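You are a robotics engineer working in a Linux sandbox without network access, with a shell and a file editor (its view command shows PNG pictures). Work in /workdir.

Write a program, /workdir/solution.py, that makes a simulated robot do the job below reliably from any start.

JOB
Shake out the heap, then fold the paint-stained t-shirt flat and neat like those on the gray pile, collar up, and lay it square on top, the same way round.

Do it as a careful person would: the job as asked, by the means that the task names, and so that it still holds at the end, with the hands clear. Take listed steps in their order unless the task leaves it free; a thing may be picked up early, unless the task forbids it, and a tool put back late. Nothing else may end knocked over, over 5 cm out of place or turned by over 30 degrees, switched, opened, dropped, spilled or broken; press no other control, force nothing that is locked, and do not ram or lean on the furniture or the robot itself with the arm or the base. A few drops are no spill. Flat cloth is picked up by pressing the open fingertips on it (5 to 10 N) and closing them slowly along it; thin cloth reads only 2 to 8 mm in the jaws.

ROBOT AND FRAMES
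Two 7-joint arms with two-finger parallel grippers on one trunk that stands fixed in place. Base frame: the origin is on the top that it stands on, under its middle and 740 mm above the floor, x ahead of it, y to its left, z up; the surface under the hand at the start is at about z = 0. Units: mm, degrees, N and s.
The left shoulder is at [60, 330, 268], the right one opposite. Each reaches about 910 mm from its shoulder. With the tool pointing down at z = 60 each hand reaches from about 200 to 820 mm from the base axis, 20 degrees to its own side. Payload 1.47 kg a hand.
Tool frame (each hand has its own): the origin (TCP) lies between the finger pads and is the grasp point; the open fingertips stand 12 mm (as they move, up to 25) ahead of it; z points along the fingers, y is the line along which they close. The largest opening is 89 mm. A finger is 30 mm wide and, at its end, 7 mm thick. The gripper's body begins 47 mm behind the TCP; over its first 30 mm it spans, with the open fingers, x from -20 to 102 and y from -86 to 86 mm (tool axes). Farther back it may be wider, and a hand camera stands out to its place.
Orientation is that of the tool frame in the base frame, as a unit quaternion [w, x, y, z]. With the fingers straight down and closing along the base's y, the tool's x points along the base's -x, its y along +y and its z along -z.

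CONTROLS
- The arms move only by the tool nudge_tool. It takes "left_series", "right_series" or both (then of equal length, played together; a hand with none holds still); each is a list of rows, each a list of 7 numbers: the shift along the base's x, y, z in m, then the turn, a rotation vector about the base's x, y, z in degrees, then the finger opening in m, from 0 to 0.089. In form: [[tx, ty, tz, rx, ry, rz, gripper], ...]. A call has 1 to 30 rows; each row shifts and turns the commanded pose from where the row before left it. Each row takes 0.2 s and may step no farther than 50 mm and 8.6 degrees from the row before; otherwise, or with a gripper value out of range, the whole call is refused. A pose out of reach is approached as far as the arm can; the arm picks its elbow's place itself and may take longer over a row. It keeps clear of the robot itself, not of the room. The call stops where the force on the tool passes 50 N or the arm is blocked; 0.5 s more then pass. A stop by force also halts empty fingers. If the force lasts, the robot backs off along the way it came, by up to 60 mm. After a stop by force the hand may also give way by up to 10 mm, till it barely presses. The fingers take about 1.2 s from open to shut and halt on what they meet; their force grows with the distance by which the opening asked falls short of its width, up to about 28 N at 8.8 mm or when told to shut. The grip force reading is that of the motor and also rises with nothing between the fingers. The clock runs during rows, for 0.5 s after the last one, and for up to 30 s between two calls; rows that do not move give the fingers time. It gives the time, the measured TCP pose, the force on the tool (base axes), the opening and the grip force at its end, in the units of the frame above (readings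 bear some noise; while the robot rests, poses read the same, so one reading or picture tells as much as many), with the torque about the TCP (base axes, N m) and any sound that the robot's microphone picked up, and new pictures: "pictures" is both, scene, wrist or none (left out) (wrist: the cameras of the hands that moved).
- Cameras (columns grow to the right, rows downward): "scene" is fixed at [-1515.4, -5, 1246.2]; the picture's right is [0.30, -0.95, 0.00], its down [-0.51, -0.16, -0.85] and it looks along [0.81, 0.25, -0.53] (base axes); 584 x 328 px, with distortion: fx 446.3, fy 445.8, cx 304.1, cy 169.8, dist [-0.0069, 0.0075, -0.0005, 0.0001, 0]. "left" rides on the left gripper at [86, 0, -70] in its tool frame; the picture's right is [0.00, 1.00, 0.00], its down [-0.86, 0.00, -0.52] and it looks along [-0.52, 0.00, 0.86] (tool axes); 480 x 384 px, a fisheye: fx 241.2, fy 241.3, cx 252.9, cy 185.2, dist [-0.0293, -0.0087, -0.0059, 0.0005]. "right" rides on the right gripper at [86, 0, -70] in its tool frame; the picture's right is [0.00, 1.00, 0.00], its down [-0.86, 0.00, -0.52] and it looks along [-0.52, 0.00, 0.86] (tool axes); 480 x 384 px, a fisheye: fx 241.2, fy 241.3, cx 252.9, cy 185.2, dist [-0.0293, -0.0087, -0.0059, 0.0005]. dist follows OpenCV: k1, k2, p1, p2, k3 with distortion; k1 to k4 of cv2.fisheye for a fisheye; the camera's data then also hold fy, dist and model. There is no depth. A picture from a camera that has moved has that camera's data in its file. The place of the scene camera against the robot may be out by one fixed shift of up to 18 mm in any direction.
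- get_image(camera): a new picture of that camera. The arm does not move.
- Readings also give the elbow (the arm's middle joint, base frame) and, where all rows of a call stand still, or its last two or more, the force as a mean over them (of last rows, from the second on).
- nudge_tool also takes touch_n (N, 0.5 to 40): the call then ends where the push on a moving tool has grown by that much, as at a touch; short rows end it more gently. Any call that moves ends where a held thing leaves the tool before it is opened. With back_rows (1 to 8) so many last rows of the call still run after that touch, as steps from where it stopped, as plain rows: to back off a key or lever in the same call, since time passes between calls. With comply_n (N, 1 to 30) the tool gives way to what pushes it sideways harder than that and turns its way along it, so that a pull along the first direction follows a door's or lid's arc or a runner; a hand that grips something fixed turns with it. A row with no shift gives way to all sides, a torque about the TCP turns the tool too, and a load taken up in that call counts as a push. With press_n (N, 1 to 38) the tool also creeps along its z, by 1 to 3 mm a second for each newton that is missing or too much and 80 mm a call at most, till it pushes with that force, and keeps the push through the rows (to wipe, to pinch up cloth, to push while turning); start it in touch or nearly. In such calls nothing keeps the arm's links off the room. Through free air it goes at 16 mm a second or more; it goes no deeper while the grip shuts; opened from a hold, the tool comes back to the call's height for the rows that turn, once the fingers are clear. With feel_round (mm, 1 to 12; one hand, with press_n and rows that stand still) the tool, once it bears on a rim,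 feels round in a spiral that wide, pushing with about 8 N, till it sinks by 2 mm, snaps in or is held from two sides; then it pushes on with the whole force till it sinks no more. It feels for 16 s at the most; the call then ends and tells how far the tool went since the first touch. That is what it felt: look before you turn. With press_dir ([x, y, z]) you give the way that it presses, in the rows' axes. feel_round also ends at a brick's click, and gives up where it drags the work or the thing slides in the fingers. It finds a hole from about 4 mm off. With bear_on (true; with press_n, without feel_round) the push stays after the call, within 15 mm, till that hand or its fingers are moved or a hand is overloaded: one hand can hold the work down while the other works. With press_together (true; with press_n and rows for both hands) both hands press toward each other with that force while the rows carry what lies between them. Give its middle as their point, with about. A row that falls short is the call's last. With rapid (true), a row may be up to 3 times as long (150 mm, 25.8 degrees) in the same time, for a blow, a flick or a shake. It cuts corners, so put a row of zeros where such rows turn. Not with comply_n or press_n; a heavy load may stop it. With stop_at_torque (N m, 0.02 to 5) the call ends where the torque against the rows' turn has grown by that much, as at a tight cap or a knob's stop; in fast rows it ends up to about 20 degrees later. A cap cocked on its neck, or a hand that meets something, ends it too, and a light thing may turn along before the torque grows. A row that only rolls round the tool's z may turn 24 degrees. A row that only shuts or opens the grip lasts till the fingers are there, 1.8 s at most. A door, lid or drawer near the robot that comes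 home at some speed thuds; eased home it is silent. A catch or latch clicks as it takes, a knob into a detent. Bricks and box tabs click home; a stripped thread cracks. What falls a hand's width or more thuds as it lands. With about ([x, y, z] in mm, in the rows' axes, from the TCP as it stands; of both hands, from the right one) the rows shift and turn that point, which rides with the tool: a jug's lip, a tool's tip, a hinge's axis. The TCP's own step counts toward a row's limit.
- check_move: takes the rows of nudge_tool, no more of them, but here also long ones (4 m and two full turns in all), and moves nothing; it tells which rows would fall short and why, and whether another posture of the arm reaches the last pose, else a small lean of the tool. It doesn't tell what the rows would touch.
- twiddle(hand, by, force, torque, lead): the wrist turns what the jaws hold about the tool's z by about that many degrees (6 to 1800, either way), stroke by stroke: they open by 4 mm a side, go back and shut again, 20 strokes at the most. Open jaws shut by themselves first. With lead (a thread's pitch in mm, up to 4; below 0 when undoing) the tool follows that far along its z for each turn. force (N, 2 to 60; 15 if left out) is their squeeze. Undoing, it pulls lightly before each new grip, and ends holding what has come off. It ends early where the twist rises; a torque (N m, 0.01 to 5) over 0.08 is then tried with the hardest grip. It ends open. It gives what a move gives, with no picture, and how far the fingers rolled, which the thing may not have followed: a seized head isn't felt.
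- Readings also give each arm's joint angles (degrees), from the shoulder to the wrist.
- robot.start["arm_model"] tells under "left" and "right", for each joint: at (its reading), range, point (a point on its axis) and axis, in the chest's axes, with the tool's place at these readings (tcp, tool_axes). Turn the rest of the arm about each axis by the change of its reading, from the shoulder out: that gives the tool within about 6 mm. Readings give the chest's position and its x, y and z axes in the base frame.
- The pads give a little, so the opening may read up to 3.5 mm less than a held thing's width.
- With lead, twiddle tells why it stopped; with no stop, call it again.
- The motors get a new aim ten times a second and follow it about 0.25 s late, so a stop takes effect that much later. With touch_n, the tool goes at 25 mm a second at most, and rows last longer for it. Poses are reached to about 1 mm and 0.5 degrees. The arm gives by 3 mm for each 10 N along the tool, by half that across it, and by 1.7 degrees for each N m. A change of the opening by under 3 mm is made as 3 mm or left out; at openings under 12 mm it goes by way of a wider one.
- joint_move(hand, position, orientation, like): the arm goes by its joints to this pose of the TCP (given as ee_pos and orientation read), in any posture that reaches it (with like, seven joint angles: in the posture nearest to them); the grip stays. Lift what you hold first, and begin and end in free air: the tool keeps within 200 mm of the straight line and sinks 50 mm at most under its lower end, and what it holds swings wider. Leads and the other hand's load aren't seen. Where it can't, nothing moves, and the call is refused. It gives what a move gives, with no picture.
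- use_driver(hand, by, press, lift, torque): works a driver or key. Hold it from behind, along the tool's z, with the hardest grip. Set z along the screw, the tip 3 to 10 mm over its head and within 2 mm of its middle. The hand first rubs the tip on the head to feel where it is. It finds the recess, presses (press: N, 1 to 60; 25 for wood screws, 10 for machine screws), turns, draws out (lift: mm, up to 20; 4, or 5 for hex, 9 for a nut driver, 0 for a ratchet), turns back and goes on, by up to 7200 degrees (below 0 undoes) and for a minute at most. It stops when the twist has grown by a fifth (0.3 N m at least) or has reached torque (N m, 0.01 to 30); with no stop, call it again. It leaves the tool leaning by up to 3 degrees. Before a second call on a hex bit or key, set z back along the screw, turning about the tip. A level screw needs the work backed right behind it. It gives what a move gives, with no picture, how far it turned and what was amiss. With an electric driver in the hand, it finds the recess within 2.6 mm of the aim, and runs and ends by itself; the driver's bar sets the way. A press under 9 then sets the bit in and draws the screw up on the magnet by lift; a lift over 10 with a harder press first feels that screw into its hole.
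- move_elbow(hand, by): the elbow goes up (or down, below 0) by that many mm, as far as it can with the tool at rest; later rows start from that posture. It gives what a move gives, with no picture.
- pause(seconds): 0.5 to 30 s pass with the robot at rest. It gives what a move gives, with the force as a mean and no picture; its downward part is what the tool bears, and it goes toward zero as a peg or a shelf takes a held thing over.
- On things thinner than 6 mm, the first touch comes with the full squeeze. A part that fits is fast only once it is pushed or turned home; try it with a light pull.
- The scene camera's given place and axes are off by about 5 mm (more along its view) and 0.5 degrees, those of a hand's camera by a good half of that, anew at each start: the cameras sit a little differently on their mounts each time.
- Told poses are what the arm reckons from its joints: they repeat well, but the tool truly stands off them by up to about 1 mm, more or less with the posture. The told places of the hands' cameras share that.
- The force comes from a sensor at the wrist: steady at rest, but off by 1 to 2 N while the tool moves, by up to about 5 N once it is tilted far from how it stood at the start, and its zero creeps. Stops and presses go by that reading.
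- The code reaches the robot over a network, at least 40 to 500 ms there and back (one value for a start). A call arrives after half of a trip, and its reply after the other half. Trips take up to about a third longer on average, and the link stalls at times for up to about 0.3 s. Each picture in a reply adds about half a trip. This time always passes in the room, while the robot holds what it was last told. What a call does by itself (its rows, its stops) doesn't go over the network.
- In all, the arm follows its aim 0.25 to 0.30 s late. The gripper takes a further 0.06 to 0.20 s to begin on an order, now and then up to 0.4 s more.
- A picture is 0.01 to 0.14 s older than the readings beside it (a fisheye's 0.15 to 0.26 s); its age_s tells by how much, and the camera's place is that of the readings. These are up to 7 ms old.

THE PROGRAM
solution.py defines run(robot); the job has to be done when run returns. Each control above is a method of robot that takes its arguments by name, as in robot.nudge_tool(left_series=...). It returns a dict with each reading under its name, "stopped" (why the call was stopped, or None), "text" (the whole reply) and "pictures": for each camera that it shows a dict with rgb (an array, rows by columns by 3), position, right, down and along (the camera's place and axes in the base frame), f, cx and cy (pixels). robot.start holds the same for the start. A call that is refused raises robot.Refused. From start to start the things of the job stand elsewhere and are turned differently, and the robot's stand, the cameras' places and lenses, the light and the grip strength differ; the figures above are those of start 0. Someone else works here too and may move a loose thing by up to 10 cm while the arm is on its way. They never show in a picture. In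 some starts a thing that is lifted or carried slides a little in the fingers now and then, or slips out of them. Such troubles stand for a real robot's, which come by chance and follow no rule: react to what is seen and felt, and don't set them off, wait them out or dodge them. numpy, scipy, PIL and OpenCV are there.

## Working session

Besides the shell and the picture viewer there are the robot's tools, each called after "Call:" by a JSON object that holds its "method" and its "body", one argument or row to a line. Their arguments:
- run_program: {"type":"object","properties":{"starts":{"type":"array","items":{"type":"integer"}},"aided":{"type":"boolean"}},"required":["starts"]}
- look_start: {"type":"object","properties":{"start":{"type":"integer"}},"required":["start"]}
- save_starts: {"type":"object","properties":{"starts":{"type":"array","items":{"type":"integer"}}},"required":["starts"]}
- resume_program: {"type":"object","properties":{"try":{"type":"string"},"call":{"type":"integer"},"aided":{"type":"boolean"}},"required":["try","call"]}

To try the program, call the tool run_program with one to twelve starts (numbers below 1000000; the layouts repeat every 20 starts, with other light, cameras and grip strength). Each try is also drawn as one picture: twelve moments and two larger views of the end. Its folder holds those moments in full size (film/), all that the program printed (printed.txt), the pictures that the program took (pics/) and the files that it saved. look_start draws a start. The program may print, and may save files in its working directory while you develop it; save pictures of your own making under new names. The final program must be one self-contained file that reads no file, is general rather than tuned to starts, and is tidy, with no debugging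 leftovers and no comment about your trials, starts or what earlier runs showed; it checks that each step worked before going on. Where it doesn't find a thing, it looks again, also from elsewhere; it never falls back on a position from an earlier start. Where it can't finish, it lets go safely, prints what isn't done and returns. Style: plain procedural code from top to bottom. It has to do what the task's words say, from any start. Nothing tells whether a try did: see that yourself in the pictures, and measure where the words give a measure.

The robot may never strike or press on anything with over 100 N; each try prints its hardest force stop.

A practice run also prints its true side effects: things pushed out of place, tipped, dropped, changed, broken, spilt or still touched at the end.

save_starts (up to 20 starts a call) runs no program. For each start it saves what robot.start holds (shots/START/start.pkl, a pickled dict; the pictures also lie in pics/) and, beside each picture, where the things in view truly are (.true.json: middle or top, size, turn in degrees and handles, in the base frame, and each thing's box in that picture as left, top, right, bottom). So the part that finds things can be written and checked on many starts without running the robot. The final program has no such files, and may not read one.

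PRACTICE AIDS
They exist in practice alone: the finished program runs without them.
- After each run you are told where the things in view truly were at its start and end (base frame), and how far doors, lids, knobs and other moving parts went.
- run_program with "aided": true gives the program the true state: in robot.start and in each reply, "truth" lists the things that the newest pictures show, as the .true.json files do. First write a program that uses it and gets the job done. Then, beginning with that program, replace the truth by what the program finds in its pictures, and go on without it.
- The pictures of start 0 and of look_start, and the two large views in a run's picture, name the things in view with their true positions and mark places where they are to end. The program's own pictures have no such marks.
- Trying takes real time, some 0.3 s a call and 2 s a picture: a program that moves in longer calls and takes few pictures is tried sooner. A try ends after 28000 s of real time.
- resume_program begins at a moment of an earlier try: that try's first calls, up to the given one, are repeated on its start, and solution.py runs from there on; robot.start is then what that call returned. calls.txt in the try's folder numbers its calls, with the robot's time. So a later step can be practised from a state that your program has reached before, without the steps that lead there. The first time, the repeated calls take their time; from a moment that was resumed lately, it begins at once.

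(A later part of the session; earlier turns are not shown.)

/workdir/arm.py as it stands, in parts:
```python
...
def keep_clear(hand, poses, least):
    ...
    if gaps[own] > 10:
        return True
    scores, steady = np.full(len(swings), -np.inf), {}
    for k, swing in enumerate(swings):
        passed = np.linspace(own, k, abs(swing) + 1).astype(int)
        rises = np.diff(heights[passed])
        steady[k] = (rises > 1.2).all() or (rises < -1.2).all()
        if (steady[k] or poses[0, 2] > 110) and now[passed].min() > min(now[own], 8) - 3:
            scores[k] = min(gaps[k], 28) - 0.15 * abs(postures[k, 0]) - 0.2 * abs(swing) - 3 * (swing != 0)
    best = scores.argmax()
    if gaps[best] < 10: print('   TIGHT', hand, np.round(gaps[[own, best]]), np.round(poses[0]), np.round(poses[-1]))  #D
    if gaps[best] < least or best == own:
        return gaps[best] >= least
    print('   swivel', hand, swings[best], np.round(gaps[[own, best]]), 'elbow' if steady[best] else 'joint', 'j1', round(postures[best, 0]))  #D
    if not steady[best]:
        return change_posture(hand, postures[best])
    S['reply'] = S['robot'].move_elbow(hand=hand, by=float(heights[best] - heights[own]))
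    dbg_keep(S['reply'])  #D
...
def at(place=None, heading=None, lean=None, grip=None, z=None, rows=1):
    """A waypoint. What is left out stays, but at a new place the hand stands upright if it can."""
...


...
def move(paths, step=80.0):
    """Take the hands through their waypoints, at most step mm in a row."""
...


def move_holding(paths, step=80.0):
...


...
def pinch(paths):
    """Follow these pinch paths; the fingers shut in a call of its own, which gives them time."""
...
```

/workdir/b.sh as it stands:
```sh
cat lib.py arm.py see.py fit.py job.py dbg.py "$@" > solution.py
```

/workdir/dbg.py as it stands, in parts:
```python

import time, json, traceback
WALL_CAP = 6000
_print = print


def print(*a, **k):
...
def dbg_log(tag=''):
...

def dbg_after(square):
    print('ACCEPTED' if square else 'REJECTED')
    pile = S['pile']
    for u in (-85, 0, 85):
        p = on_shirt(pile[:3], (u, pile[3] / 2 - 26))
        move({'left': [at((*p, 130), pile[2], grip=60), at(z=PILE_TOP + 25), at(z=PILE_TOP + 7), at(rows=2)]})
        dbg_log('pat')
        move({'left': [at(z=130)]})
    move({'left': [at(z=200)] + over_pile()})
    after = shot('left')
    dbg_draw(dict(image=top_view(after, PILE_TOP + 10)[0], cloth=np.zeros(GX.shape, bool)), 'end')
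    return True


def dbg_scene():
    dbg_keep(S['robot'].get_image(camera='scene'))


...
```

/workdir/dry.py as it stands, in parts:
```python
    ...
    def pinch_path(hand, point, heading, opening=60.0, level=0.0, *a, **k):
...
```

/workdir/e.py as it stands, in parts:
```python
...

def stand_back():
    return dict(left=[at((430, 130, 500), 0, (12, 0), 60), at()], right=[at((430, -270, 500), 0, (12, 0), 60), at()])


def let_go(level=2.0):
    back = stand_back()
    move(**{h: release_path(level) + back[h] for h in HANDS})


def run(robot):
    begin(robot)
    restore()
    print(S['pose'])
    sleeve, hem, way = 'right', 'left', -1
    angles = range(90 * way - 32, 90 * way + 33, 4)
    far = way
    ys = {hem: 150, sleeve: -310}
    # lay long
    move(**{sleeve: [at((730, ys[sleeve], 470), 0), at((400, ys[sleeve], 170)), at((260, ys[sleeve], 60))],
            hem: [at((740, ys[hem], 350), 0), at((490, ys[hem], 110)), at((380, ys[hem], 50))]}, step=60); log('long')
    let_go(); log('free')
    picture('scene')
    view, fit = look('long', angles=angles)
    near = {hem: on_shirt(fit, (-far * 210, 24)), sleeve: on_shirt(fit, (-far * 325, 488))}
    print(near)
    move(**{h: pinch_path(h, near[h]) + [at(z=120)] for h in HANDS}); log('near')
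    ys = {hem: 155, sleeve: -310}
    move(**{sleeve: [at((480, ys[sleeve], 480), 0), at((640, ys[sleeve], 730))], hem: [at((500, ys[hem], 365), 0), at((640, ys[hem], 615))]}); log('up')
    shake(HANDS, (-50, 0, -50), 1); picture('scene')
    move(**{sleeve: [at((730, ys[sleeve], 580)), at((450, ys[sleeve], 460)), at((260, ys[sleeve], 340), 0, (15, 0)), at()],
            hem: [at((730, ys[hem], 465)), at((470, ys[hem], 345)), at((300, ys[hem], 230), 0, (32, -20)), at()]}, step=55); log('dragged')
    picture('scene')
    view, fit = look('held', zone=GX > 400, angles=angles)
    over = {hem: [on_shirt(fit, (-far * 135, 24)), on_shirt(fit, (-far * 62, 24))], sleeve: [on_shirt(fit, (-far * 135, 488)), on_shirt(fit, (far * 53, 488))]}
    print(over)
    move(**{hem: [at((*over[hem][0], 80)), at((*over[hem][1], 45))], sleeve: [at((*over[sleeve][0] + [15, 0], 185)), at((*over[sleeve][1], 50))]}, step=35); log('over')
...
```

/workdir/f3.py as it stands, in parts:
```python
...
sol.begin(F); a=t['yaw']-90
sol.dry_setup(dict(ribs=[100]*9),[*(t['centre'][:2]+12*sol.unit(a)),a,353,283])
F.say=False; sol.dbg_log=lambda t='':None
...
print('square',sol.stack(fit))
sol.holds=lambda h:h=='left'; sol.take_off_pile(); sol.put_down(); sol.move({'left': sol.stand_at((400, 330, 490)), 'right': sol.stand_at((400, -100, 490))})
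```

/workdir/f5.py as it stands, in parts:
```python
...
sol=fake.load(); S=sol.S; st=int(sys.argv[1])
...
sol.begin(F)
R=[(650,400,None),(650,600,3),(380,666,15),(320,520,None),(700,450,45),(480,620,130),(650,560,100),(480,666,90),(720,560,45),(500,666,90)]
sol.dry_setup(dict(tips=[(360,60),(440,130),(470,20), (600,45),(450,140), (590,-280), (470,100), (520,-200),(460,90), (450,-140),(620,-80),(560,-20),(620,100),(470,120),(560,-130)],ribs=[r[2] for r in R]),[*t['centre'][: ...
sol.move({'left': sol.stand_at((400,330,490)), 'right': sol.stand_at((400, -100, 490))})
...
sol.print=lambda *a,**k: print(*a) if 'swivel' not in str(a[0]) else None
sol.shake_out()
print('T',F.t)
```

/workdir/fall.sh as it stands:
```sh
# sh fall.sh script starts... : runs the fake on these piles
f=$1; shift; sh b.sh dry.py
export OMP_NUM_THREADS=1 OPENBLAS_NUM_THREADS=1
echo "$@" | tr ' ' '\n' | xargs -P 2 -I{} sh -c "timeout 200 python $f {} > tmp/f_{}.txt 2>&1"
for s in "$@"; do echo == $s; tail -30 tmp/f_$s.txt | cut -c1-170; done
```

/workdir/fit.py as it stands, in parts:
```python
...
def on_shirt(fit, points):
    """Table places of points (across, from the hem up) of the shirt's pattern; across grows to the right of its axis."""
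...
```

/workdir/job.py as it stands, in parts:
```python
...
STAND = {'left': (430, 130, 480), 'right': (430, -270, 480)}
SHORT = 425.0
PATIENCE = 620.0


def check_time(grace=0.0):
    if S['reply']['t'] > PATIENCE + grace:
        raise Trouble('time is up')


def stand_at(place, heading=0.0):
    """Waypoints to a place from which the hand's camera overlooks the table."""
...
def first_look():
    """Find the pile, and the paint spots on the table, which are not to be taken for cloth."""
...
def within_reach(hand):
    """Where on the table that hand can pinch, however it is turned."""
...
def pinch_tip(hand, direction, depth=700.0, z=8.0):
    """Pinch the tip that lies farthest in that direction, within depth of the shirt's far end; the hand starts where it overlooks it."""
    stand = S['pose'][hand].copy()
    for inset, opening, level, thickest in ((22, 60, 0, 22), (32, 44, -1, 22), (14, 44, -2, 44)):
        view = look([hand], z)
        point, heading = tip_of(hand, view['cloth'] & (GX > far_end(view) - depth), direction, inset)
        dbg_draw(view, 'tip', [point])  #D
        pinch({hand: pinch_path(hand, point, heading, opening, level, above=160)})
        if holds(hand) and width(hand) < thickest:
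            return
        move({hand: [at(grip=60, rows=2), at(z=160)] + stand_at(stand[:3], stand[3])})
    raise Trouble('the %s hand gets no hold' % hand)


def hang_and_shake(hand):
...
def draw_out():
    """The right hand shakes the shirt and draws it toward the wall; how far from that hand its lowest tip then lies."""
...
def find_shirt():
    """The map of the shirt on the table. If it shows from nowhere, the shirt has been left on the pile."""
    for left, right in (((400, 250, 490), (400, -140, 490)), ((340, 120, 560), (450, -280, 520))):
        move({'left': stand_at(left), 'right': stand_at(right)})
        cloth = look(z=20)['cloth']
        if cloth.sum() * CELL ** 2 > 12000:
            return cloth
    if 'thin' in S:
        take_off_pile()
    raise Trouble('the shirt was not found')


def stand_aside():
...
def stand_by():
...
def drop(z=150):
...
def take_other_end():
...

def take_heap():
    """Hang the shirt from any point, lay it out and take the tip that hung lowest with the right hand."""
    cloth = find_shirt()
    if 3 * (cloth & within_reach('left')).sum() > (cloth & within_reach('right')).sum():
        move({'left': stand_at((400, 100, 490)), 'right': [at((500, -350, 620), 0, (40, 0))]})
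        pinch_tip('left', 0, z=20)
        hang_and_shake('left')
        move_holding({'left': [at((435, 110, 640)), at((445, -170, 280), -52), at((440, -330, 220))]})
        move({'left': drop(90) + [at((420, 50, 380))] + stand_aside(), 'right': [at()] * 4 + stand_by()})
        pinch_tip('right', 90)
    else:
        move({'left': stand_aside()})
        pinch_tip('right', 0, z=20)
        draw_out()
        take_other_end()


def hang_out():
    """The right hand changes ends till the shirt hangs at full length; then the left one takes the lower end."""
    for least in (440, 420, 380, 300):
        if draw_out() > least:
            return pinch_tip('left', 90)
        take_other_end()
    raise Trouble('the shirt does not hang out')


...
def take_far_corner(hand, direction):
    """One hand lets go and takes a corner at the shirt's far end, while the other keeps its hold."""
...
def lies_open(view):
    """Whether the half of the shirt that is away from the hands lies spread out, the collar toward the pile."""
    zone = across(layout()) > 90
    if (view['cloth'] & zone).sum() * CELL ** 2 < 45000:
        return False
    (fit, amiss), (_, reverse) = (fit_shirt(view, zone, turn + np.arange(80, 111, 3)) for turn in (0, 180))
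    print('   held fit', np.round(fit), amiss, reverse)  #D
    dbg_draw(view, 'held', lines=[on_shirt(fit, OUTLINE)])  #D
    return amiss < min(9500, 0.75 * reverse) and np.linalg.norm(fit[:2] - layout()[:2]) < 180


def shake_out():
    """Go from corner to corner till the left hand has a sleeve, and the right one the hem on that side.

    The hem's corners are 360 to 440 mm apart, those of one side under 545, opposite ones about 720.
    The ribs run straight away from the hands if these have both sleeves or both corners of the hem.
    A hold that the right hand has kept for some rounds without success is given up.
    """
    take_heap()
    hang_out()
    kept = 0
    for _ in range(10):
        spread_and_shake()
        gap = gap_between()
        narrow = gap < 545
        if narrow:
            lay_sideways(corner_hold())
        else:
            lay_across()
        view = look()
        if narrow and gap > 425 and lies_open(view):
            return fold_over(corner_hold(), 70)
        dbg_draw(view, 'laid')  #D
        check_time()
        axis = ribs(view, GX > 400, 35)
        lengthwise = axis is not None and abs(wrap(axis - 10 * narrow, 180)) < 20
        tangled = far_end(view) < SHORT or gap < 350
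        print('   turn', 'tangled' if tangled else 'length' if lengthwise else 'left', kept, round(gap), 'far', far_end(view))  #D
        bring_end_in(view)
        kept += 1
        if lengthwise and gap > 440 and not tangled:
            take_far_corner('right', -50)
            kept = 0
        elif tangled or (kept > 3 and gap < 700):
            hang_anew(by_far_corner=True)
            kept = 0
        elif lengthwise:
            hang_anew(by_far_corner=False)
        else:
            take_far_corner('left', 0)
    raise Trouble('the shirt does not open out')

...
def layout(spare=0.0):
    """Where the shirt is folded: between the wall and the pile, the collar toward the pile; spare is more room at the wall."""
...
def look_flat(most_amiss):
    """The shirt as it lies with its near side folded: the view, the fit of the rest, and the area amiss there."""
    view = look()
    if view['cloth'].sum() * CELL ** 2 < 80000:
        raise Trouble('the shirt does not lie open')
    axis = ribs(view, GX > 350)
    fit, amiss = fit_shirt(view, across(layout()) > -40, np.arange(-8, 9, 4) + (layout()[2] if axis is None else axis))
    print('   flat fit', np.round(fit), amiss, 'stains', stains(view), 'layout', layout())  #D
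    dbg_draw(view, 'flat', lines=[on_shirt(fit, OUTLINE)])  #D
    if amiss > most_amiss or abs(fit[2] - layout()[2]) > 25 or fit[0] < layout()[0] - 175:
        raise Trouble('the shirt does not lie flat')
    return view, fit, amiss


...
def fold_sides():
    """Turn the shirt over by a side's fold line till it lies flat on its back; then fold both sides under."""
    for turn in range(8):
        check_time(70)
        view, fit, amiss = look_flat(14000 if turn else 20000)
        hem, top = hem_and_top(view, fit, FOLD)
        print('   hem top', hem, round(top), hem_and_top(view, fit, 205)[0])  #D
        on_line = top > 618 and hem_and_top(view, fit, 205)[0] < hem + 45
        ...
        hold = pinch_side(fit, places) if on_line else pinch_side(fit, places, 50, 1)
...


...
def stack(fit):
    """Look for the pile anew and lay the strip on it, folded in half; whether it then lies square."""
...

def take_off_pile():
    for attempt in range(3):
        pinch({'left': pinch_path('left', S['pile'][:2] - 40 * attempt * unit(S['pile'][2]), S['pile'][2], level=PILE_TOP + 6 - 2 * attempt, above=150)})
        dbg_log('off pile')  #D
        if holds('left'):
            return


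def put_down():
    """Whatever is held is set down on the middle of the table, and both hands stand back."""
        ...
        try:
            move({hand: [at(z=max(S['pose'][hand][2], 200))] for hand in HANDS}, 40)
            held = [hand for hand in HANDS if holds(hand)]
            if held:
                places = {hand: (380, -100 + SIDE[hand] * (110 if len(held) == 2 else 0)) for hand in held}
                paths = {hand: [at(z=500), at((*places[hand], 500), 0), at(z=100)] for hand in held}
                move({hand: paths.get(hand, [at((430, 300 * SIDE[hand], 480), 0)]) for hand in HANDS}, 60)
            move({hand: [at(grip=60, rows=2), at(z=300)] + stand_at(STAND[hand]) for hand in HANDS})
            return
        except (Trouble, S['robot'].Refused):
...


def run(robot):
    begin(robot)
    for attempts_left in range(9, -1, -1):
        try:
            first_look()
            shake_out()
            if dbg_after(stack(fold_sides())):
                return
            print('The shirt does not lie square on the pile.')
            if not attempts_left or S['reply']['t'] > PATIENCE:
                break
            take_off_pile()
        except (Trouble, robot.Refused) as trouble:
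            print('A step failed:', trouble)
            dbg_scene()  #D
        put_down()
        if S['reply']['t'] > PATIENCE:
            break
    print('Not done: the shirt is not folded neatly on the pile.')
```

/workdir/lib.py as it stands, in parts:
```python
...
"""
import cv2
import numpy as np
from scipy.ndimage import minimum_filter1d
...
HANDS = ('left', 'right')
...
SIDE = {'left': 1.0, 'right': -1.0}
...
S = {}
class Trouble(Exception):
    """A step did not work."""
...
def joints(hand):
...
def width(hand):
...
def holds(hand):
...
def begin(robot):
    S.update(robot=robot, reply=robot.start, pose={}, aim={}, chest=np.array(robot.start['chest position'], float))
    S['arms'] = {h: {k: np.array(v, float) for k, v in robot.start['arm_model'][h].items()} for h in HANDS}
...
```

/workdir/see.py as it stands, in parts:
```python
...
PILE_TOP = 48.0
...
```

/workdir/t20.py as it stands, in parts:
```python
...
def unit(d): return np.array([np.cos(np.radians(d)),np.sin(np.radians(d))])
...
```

View /workdir/v/m.png

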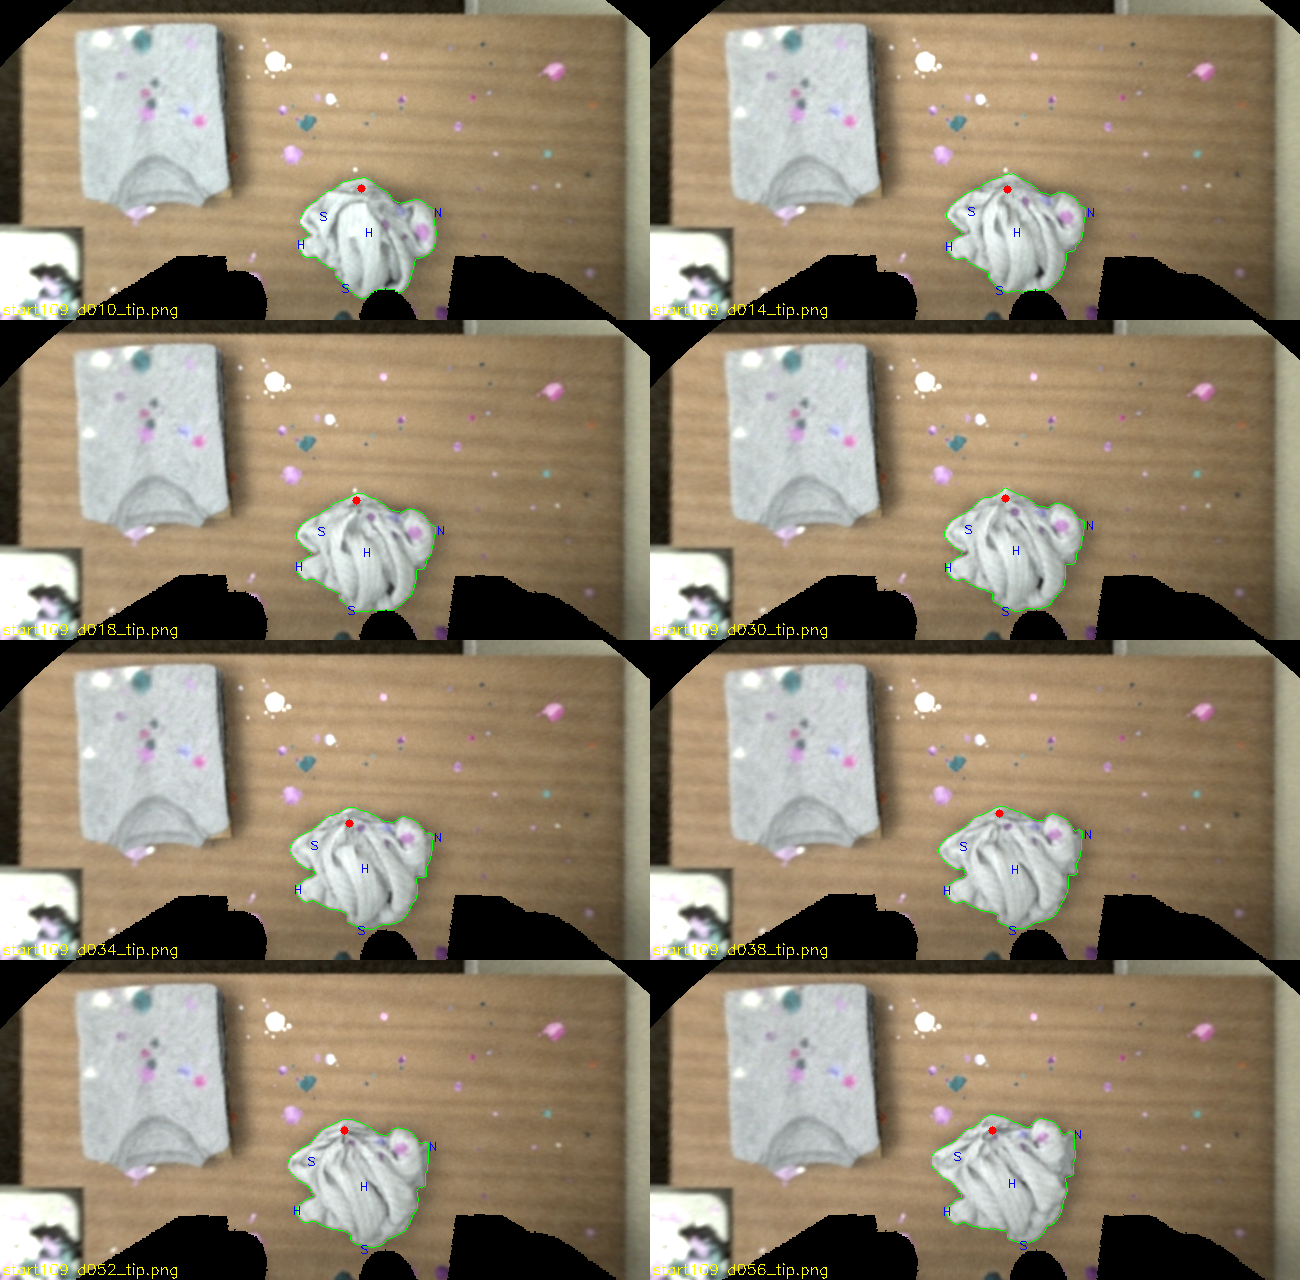

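```bash
cd /workdir; python - <<'E'
s=open('job.py').read()
def rep(a,b):
    global s
    assert s.count(a)==1,(s.count(a),a)
    s=s.replace(a,b)
rep('''    for inset, opening, level, thickest in ((22, 60, 0, 22), (32, 44, -1, 22), (14, 44, -2, 44)):''','''    for inset, opening, level, aside in ((22, 60, 0, 60), (32, 44, -1, -120), (14, 44, -2, 0)):''')
rep('''        if holds(hand) and width(hand) < thickest:
            return
''','''        if 1.7 < width(hand) < 22:
            return
        direction += aside * (width(hand) >= 22)
''')
rep('''def take_heap():
    """Hang the shirt from any point, lay it out and take the tip that hung lowest with the right hand."""
    cloth = find_shirt()
    if 3 * (cloth & within_reach('left')).sum() > (cloth & within_reach('right')).sum():
        move({'left': stand_at((400, 100, 490)), 'right': [at((500, -350, 620), 0, (40, 0))]})
        pinch_tip('left', 0, z=20)
        hang_and_shake('left')
        move_holding({'left': [at((435, 110, 640)), at((445, -170, 280), -52), at((440, -330, 220))]})
        move({'left': drop(90) + [at((420, 50, 380))] + stand_aside(), 'right': [at()] * 4 + stand_by()})
        pinch_tip('right', 90)
    else:
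''','''def stand_back():
    return [at((500, -350, 620), 0, (40, 0))]


def pass_to_right():
    """The left hand shakes the shirt and lays it out; the right one takes the tip that hung lowest."""
    hang_and_shake('left')
    move_holding({'left': [at((435, 110, 640)), at((445, -170, 280), -52), at((440, -330, 220))]})
    move({'left': drop(90) + [at((420, 50, 380))] + stand_aside(), 'right': [at()] * 4 + stand_by()})
    pinch_tip('right', 90)


def take_off_pile():
    """Take the folded shirt by a shoulder and hand it on to the right hand."""
    move({'right': stand_back()})
    for attempt in range(3):
        point = on_shirt(S['pile'][:3], (90 - 40 * attempt, 45 * attempt - 110))
        pinch({'left': pinch_path('left', point, S['pile'][2], level=PILE_TOP + 8 - 3 * attempt, above=150)})
        dbg_log('off pile')  #D
        if holds('left'):
            return pass_to_right()
    raise Trouble('the shirt does not come off the pile')


def take_heap():
    """Hang the shirt from any point, lay it out and take the tip that hung lowest with the right hand."""
    cloth = find_shirt()
    if cloth is None:
        take_off_pile()
    elif 3 * (cloth & within_reach('left')).sum() > (cloth & within_reach('right')).sum():
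        move({'left': stand_at((400, 100, 490)), 'right': stand_back()})
        pinch_tip('left', 0, z=20)
        pass_to_right()
    else:
''')
rep('''    """The map of the shirt on the table. If it shows from nowhere, the shirt has been left on the pile."""''','''    """The map of the shirt on the table, or None if it has been left on the pile."""''')
rep('''    if 'thin' in S:
        take_off_pile()
    raise Trouble('the shirt was not found')
''','''    if 'thin' not in S:
        raise Trouble('the shirt was not found')
    return None
''')
rep('''def take_off_pile():
    for attempt in range(3):
        pinch({'left': pinch_path('left', S['pile'][:2] - 40 * attempt * unit(S['pile'][2]), S['pile'][2], level=PILE_TOP + 6 - 2 * attempt, above=150)})
        dbg_log('off pile')  #D
        if holds('left'):
            return


''','')
rep("layout()[:2]) < 180","layout()[:2]) < 215")
rep("abs(fit[2] - layout()[2]) > 25 or fit[0] < layout()[0] - 175","abs(fit[2] - layout()[2]) > 28 or fit[0] < layout()[0] - 215")
rep("14000 if turn else 20000","14000 if turn else 30000")
rep("take_far_corner('right', -50)","take_far_corner('right', 50)")
rep("(kept > 3 and gap < 700)","(kept > 2 and gap < 700)")
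rep('''    take_heap()
    hang_out()
    kept = 0
''','''    hang_out()
    kept = 0
''')
rep('''            move({hand: [at(z=max(S['pose'][hand][2], 200))] for hand in HANDS}, 40)
''','''            move({hand: [at(z=max(S['pose'][hand][2], 200))] for hand in HANDS}, 40)
            move({hand: [at(np.clip(S['pose'][hand][:3], (300, -370, 200), (600, 600, 500)))] for hand in HANDS}, 60)
''')
rep('''                paths = {hand: [at(z=500), at((*places[hand], 500), 0), at(z=100)] for hand in held}
''','''                paths = {hand: [at((*S['pose'][hand][:2], 500)), at((*places[hand], 500), 0), at((*places[hand], 100))] for hand in held}
''')
rep('''            move({hand: [at(grip=60, rows=2), at(z=300)] + stand_at(STAND[hand]) for hand in HANDS})
''','''            move({hand: [at(grip=60, rows=2), at(z=max(S['pose'][hand][2], 300))] + stand_at(STAND[hand]) for hand in HANDS})
''')
i=s.index('def run(robot):')
s=s[:i]+'''def run(robot):
    begin(robot)
    on_pile = False
    for attempts_left in range(9, -1, -1):
        try:
            if on_pile:
                on_pile = False
                take_off_pile()
            else:
                first_look()
                take_heap()
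            shake_out()
            if stack(fold_sides()):
                return
            print('The shirt does not lie square on the pile.')
            on_pile = True
        except (Trouble, robot.Refused) as trouble:
            print('A step failed:', trouble)
            dbg_scene()  #D
            put_down()
        if S['reply']['t'] > PATIENCE - 100:
            break
    print('Not done: the shirt is not folded neatly on the pile.')
'''
s=s.replace("for attempts_left in range(9, -1, -1):","for _ in range(10):")
open('job.py','w').write(s)
s=open('arm.py').read()
rep('''            scores[k] = min(gaps[k], 28) - 0.15 * abs(postures[k, 0]) - 0.2 * abs(swing) - 3 * (swing != 0)
''','''            roll = abs(postures[k, 0])
            scores[k] = min(gaps[k], 28) - 0.15 * roll - 0.6 * (hand == 'right') * max(0, roll - 25) - 0.2 * abs(swing) - 3 * (swing != 0)
''')
open('arm.py','w').write(s)
E
cat dry.py; cat fake.py | head -120; cat rd.py
```

```text
def dry_setup(script, pile=None, lifted=0):
    """Scripted perception, for runs without cloth."""
    global width, look, holds, ribs, fit_shirt, stains, dbg_draw, dbg_scene, dbg_end, pinch_path, find_pile, shot, tip_of, collar_offset, overhang, top_view
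    real_tip, real_pinch = tip_of, pinch_path
    it = {k: iter(v) for k, v in script.items()}
    def look(hands=HANDS, z=3):
        fit = layout() - [26, 0, 0] if z != 8 else np.array([458, max(layout()[1], -462), 94])
        cloth = polygon(on_shirt(fit, [(-132, 0), (132, 0), (132, 650), (74, 682), (0, 667), (-74, 682), (-132, 650)]))
        if z != 8: cloth = polygon(on_shirt(fit, OUTLINE))
        return dict(cloth=cloth, known=TABLE, image=np.zeros(GX.shape + (3,), np.float32))
    def tip_of(hand, cloth, direction, inset):
        p = np.array(next(it['tips']), float)
        return real_tip(hand, polygon([p, p - 150 * unit(direction + 35), p - 150 * unit(direction - 35)]), direction, inset)
    holds = lambda hand: True
    offs = iter([28, -14, 3, 25, -20, 0, 0, 0])
    collar_offset = lambda a, b: (next(offs), -8, 0.6)
    overhang = lambda a, b: np.zeros(2)
    top_view = lambda a, z=0: (None, None)
    real_width = width
    width = lambda hand: max(3.5 + 3 * ('thin' in S), real_width(hand))
    ribs = lambda view, zone, least=0: next(it['ribs'])
    fit_shirt = lambda view, zone, angles: (layout() - [26, 0, 0], 0 if abs(angles[0] - 100) < 60 else 9000)
    faces = iter([0] * 2 + [900] * 99)
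    stains = lambda view: next(faces)
    dbg_draw = dbg_scene = lambda *a, **k: None
    dbg_end = lambda: dbg_log('done')
    def pinch_path(hand, point, heading, opening=60.0, level=0.0, *a, **k):
        return real_pinch(hand, point, heading, opening, level + (lifted if np.hypot(point[0] - 230, point[1] - 40) < 200 else 0), *a, **k)
    if pile is not None:
        find_pile, shot = (lambda pic: np.array(pile, float)), (lambda hand: None)
        S['pile'] = np.array(pile, float)


"""Kinematic stand-in: runs rows through my IK model and reports misses and clearances."""
import pickle, numpy as np, importlib, sys
from scipy.spatial.transform import Rotation as Rot
def seg(a,b,c,d):
    t=np.linspace(0,1,12)[:,None]
    return np.linalg.norm((a+(b-a)*t)[:,None]-(c+(d-c)*t)[None],axis=2).min()
class Fake:
    class Refused(Exception): pass
    def __init__(s,sol,start=0):
        s.sol=sol; s.start=pickle.load(open('/workdir/shots/%d/start.pkl'%start,'rb')); s.t=0
        s.q={h:np.array(s.start[h+'_joint angles'],float) for h in sol.HANDS}
        s.p={h:np.array(s.start[h+'_ee_pos'],float) for h in sol.HANDS}
        s.R={h:Rot.from_quat(np.roll(s.start[h+'_orientation'],-1)) for h in sol.HANDS}
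        s.w={h:89. for h in sol.HANDS}; s.say=True; s.taut=470
    def ik(s,h,n=8):
        sol=s.sol; q=s.q[h]; lo,hi=sol.S['arms'][h]['range'].T; Rm=s.R[h].as_matrix()
        for _ in range(n):
            c,T,P,A=sol.chain(h,q)
            e=np.r_[s.p[h]-c,300*Rot.from_matrix(Rm@T.T).as_rotvec()]
            if np.linalg.norm(e)<0.3: break
            J=np.vstack([np.cross(A,c-P).T,300*A.T]); en=e*min(1,50/np.linalg.norm(e))
            for k in range(2):
                dq=np.degrees(J.T@np.linalg.solve(J@J.T+400*np.eye(6),en))
                bad=(q+dq<lo)|(q+dq>hi)
                if not bad.any(): break
                J[:,bad]=0
            q=np.clip(q+dq,lo,hi)
        v=np.abs(q-s.q[h]).max(); s.q[h]=q
        return np.linalg.norm(e),v
    def limbs(s,h):
        c,T,P,A=s.sol.chain(h,s.q[h]); z=T[:,2]; x=T[:,0]; y=T[:,1]; o=35+s.w[h]*.4
        return [(P[0],P[3],60),(P[3],P[4],60),(P[3]+115*A[3]*s.sol.SIDE[h],P[4],38),(P[4],P[6],50),(P[6],c-90*z,45),(c-70*z-o*y,c-70*z+o*y,22),(c-70*z,c-70*z+80*x,28),(c-50*z,c+10*z,15+s.w[h]/2)]
    def reply(s):
        r=dict(t=s.t,stopped=None,text='',pictures={})
        for h in s.q:
            c,T,P,A=s.sol.chain(h,s.q[h]); ok=np.linalg.norm(c-s.p[h])<3
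            r.update({h+'_ee_pos':(s.p[h] if ok else c).tolist(),h+'_orientation':np.roll(s.R[h].as_quat(),1).tolist(),h+'_joint angles':s.q[h].tolist(),h+'_gripper_width':max(s.w[h],4.3),h+'_finger_force':0,h+'_wrist_force':[0,max(0,0.2*(np.linalg.norm(s.p['left']-s.p['right'])-s.taut)),0],h+'_elbow':P[3].tolist()})
        return r
    def nudge_tool(s,left_series=None,right_series=None,**k):
        ser={h:v for h,v in (('left',left_series),('right',right_series)) if v}
        n=len(list(ser.values())[0]); miss={h:0 for h in ser}; sp={h:0 for h in ser}; arms=wall=mast=base=cramp=j7=1e9; which=()
        for i in range(n):
            for h,v in ser.items():
                q0=s.q[h]
                for sub in range(4):
                    s.p[h]=s.p[h]+np.array(v[i][:3])*250; s.R[h]=Rot.from_rotvec(np.array(v[i][3:6])/4,degrees=True)*s.R[h]; s.w[h]=v[i][6]*1000
                    e,dv=s.ik(h)
                miss[h]=max(miss[h],e); sp[h]=max(sp[h],np.abs(s.q[h]-q0).max())
            L,R=s.limbs('left'),s.limbs('right')
            cramp=min(cramp,*[np.linalg.norm(l[0][0]-l[1][1]) for l in (L,R)]); j7=min(j7,*[175-abs(s.q[h][6]) for h in s.q])
            arms,which=min((arms,which),min((seg(a,b,c,d)-r1-r2,(i,j)) for i,(a,b,r1) in enumerate(L) for j,(c,d,r2) in enumerate(R)))
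            wall=min(wall,min(min(a[1],b[1])-r+500+18 for a,b,r in R[:3]),min(min(a[1],b[1])-r+500 for a,b,r in R[3:]+L[3:]))
            mast=min(mast,min(seg(a,b,*s.sol.MAST)-r-22 for a,b,r in L+R))
            base=min(base,min(seg(a,b,np.array([60,y,0]),np.array([60,y,290]))-r-65 for a,b,r in L[3:]+R[3:] for y in (330,-330)))
        s.t+=n*.2+.7
        if s.say==True or (s.say and (max(miss.values())>3 or min(arms,wall,mast,base,cramp-205,j7+7)<10)): print('t=%.1f rows=%d'%(s.t,n),*['%s %s miss=%.0f v=%.0f'%(h[0],np.round(s.p[h]).astype(int).tolist(),miss[h],sp[h]) for h in ser],which,'arms=%.0f wall=%.0f mast=%.0f base=%.0f cramp=%.0f j7=%.0f'%(arms,wall,mast,base,cramp,j7), '  <<<<' if max(miss.values())>3 or min(arms,wall,mast,base,cramp-205,j7+7)<10 else '')
        return s.reply()
    def joint_move(s,hand,like,**k):
        s.q[hand]=np.array(like); s.ik(hand); s.t+=1.5; return s.reply()
    def move_elbow(s,hand,by):
        sol=s.sol; Z=lambda q:sol.chain(hand,q)[2][3][2]; z=Z(s.q[hand])+by
        go=lambda w:sol.follow(hand,s.q[hand][None],s.p[hand],s.R[hand].as_matrix(),np.array([w*.7]))[0][0]
        way=max((1,-1),key=lambda w:Z(go(w))*np.sign(by))
        for _ in range(300):
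            if (Z(s.q[hand])-z)*np.sign(by)>=0: break
            n=go(way)
            if (Z(n)-Z(s.q[hand]))*np.sign(by)<0: break
            s.q[hand]=n
        s.t+=1.5; return s.reply()
def load():
    import solution as sol
    sol.dbg_keep=lambda r:None; sol.dbg_log=lambda t='':print('   --',t); sol.print=print
    return sol
"""Per two-hand round: what each hand truly held."""
import sys,json,re,numpy as np
N=['H1','H2','S1','S2','N']
for d in sys.argv[1:]:
    print('=====',d); log=[json.loads(l) for l in open(d+'/log.jsonl')]; txt=open(d+'/out.txt').read().split('\n')
    ev=[]; c=0
    for l in txt:
        m=re.search(r'#(\d+)',l)
        if m: c=int(m[1])
        if 'ribs' in l: ev.append((c,'rb%s/%s'%tuple(l.split()[1:3])))
        if ' turn ' in l: ev.append((c,'T'+''.join(l.split()[1:]).replace("'",'')))
        if 'held fit' in l: ev.append((c,'HELD'+' '.join(l.split()[-2:])))
        if 'failed' in l: ev.append((c,'FAIL '+l[15:45]))
        if l.startswith('folded'): ev.append((c,'FOLDED'))
    for k,e in enumerate(log):
        p=e['pose']
        if e['shots']==['scene'] and abs(p['left'][2]-680)<15 and abs(p['right'][2]-680)<15 and p['right'][3]<60:
            t=[x for x in e.get('truth',[]) if 'paint' in x['name']]; last=log[k-1]
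            if not t: 
                print(e['call'],'no truth, gap',round(p['left'][1]-p['right'][1]),' '.join(x for cc,x in ev if e['call']-2<=cc<=e['call']+7)); continue
            P=np.array(t[0]['own_corners']+[t[0]['neck']]); s=''
            for h in ('left','right'):
                D=np.linalg.norm(P-p[h][:3],axis=1)
                s+=' %s(%.1f) %-20s'%(h[0],last[h+'_gripper_width'],','.join('%s:%d'%(N[i],D[i]) for i in np.argsort(D)[:3] if D[i]<130 or D[i]==D.min()))
            low=np.argsort(P[:,2])[:2]
            print('#%d'%e['call'],'gap %d'%(p['left'][1]-p['right'][1]),s,'low',' '.join('%s(y%d,d%d)'%(N[i],P[i,1]-p['right'][1],680-P[i,2]) for i in low),'|',' '.join(x for cc,x in ev if e['call']-2<=cc<=e['call']+7))
```

```bash
cd /workdir; python - <<'E'
s=open('job.py').read()
def rep(a,b):
    global s
    assert s.count(a)==1,(s.count(a),a)
    s=s.replace(a,b)
rep('''PATIENCE = 620.0


def check_time(grace=0.0):
    if S['reply']['t'] > PATIENCE + grace:
        raise Trouble('time is up')
''','''PATIENCE = 25000.0


def time_left():
    """Seconds of real time in which the job may still go on."""
    return PATIENCE - (time.time() - S['began'])


def check_time():
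    if time_left() < 0:
        raise Trouble('time is up')
''')
rep("check_time(70)","check_time()")
rep("if S['reply']['t'] > PATIENCE - 100:","if time_left() < 3000:")
rep("paths.get(hand, [at((430, 300 * SIDE[hand], 480), 0)])","paths.get(hand, [at(), at((430, 300 * SIDE[hand], 480), 0)])")
open('job.py','w').write(s)
s=open('lib.py').read()
rep('import cv2\n','import time\n\nimport cv2\n')
rep("S.update(robot=robot, reply=robot.start, pose={}","S.update(robot=robot, reply=robot.start, began=time.time(), pose={}")
open('lib.py','w').write(s)
s=open('dbg.py').read()
i,j=s.index('def dbg_after'),s.index('def dbg_scene')
s=s[:i]+s[j:]
rep('WALL_CAP = 6000','WALL_CAP = 3050')
open('dbg.py','w').write(s)
open('lab.py','w').write('''

job_hang_out = hang_out


def hang_out():
    if 'forced' not in S:
        S['forced'] = 1
        if draw_out() > 440:
            gaps = np.linalg.norm(np.array(S['truth']['own_corners']) - S['pose']['right'][:3], axis=1)
            print('   forced', np.round(gaps))
            if gaps.argmin() > 1:
                return pinch_tip('left', 90)
        take_other_end()
    job_hang_out()
''')
s=open('f5.py').read()
rep("sol.shake_out()","sol.take_heap(); sol.shake_out()")
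rep("(590,-280)","(600,160)")
rep("R=[(650,400,None),(650,600,3)","R=[(650,400,None),(690,600,3)")
open('f5.py','w').write(s)
s=open('f3.py').read()
rep("sol.holds=lambda h:h=='left'; sol.take_off_pile(); sol.put_down();","sol.take_off_pile(); print('OFF PILE'); sol.hang_and_shake('right'); sol.holds=lambda h:False; sol.put_down(); print('PUT',sol.joints('right')); sol.holds=lambda h:True; sol.move({'left':sol.stand_aside()}); sol.hang_and_shake('right'); sol.holds=lambda h:h=='right'; sol.put_down(); print('PUT',sol.joints('right')); sol.holds=lambda h:True; sol.move({'right':sol.stand_back()}); sol.hang_and_shake('left'); sol.holds=lambda h:False; sol.put_down(); print('PUT',sol.joints('left'));")
rep("dict(ribs=[100]*9)","dict(ribs=[100]*9,tips=[(440,130)]*3)")
open('f3.py','w').write(s)
E
time sh fall.sh f5.py 2 0 12 13 2>&1 | grep -E "==|<<<<|TIGHT|Error|turn|^T " | cut -c1-190; time sh fall.sh f3.py 2 8 10 12 | cut -c1-190
```

```text
== 2
   turn left 1 588 far 520
   turn left 2 699 far 450
   turn left 0 473 far 620
   turn left 1 646 far 560
   turn left 2 488 far 666
   turn left 0 737 far 560
T 346.89999999999986
== 0
   turn left 2 699 far 450
   turn left 0 473 far 620
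   turn left 1 647 far 560
   turn left 2 488 far 666
   turn left 0 737 far 560
T 347.3999999999998
== 12
   turn left 1 588 far 520
   turn left 2 699 far 450
   turn left 0 473 far 620
   turn left 1 646 far 560
   turn left 2 488 far 666
   turn left 0 737 far 560
T 351.39999999999986
== 13
   turn left 1 588 far 520
   turn left 2 699 far 450
   turn left 0 473 far 620
   turn left 1 646 far 560
   turn left 2 488 far 666
   turn left 0 737 far 560
T 348.39999999999986
== 2
t=28.6 rows=16 l [428, 130, 492] miss=0 v=11 r [428, -270, 492] miss=0 v=14 (5, 5) arms=215 wall=4 mast=115 base=102 cramp=238 j7=81   <<<<
   swivel right -7 [ 5. 29.] joint j1 0
   short 0.0
t=70.7 rows=13 l [495, 9, 449] miss=0 v=8 r [372, -122, 450] miss=0 v=12 (4, 6) arms=8 wall=58 mast=217 base=146 cramp=263 j7=96   <<<<
square False
OFF PILE
PUT [ -9.7652544  -23.84458592  13.63388127  98.61094385   4.78346569
  92.59688659   4.03626769]
PUT [ -9.47880646 -23.81843455  13.44827281  98.61506985   4.68167952
  92.58596318   4.12918131]
PUT [ 46.091918   -13.55403568 -10.8321708   89.83476939  -9.4317594
  93.56216718  33.90998902]
== 8
   swivel right -17 [ 9. 47.] joint j1 2
   short 0.0
t=68.3 rows=13 l [495, 39, 450] miss=0 v=8 r [372, -90, 450] miss=0 v=12 (4, 6) arms=5 wall=63 mast=230 base=163 cramp=280 j7=95   <<<<
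square False
OFF PILE
PUT [-10.37490374 -23.91747128  14.02128756  98.61592042   4.99820693
  92.61937096   3.84132049]
PUT [-10.25623266 -23.90701451  13.9445493   98.6188842    4.95596259
  92.61374048   3.87985874]
PUT [ 21.75207246 -13.45880204   8.41170508  89.98266296  -4.02829473
  92.92092682  29.52096226]
== 10
   swivel right -5 [ 9. 28.] joint j1 -7
   swivel right -6 [ 9. 30.] joint j1 -3
   short 68.0
t=71.3 rows=13 l [495, 39, 450] miss=0 v=8 r [372, -90, 450] miss=0 v=12 (4, 6) arms=5 wall=61 mast=233 base=163 cramp=280 j7=96   <<<<
square False
OFF PILE
PUT [ -9.17351844 -23.79595135  13.25630789  98.61996127   4.57501197
  92.57820837   4.22774945]
PUT [ -8.69737949 -23.75337576  12.9470505   98.62542256   4.40637629
  92.56191324   4.38171287]
PUT [ 27.86354767 -13.28072334   3.56941291  89.9087208   -5.40079118
  93.05753946  30.62810843]
== 12
   swivel right -5 [-3. 21.] joint j1 -3
t=30.1 rows=16 l [428, 130, 492] miss=0 v=11 r [428, -270, 492] miss=0 v=14 (5, 5) arms=215 wall=4 mast=132 base=79 cramp=236 j7=85   <<<<
   short 0.0
t=69.2 rows=13 l [495, 9, 449] miss=0 v=8 r [372, -122, 450] miss=0 v=10 (4, 6) arms=8 wall=51 mast=239 base=146 cramp=263 j7=94   <<<<
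square False
OFF PILE
PUT [ -5.6194699  -23.47085761  10.93461498  98.6190741    3.31702166
  92.4802705    5.37649175]
PUT [ -3.91417041 -23.34965234   9.81197123  98.62891429   2.72590026
  92.44394422   5.91637659]
PUT [ 15.76728219 -13.70201846  13.07292961  89.95450407  -2.66455163
  92.85636387  28.37232862]
real	0m27.230s
user	0m51.874s
sys	0m0.670s

real	0m13.830s
user	0m26.852s
sys	0m0.302s
```

```bash
cd /workdir; sh fall.sh f5.py 2 19 >/dev/null; grep -E "<<<<|TIGHT|Error" tmp/f_2.txt tmp/f_19.txt | cut -c1-190; sh b.sh lab.py; python -c "import solution"; cp job.py old/job_028.py
```

```text
(no output)
```

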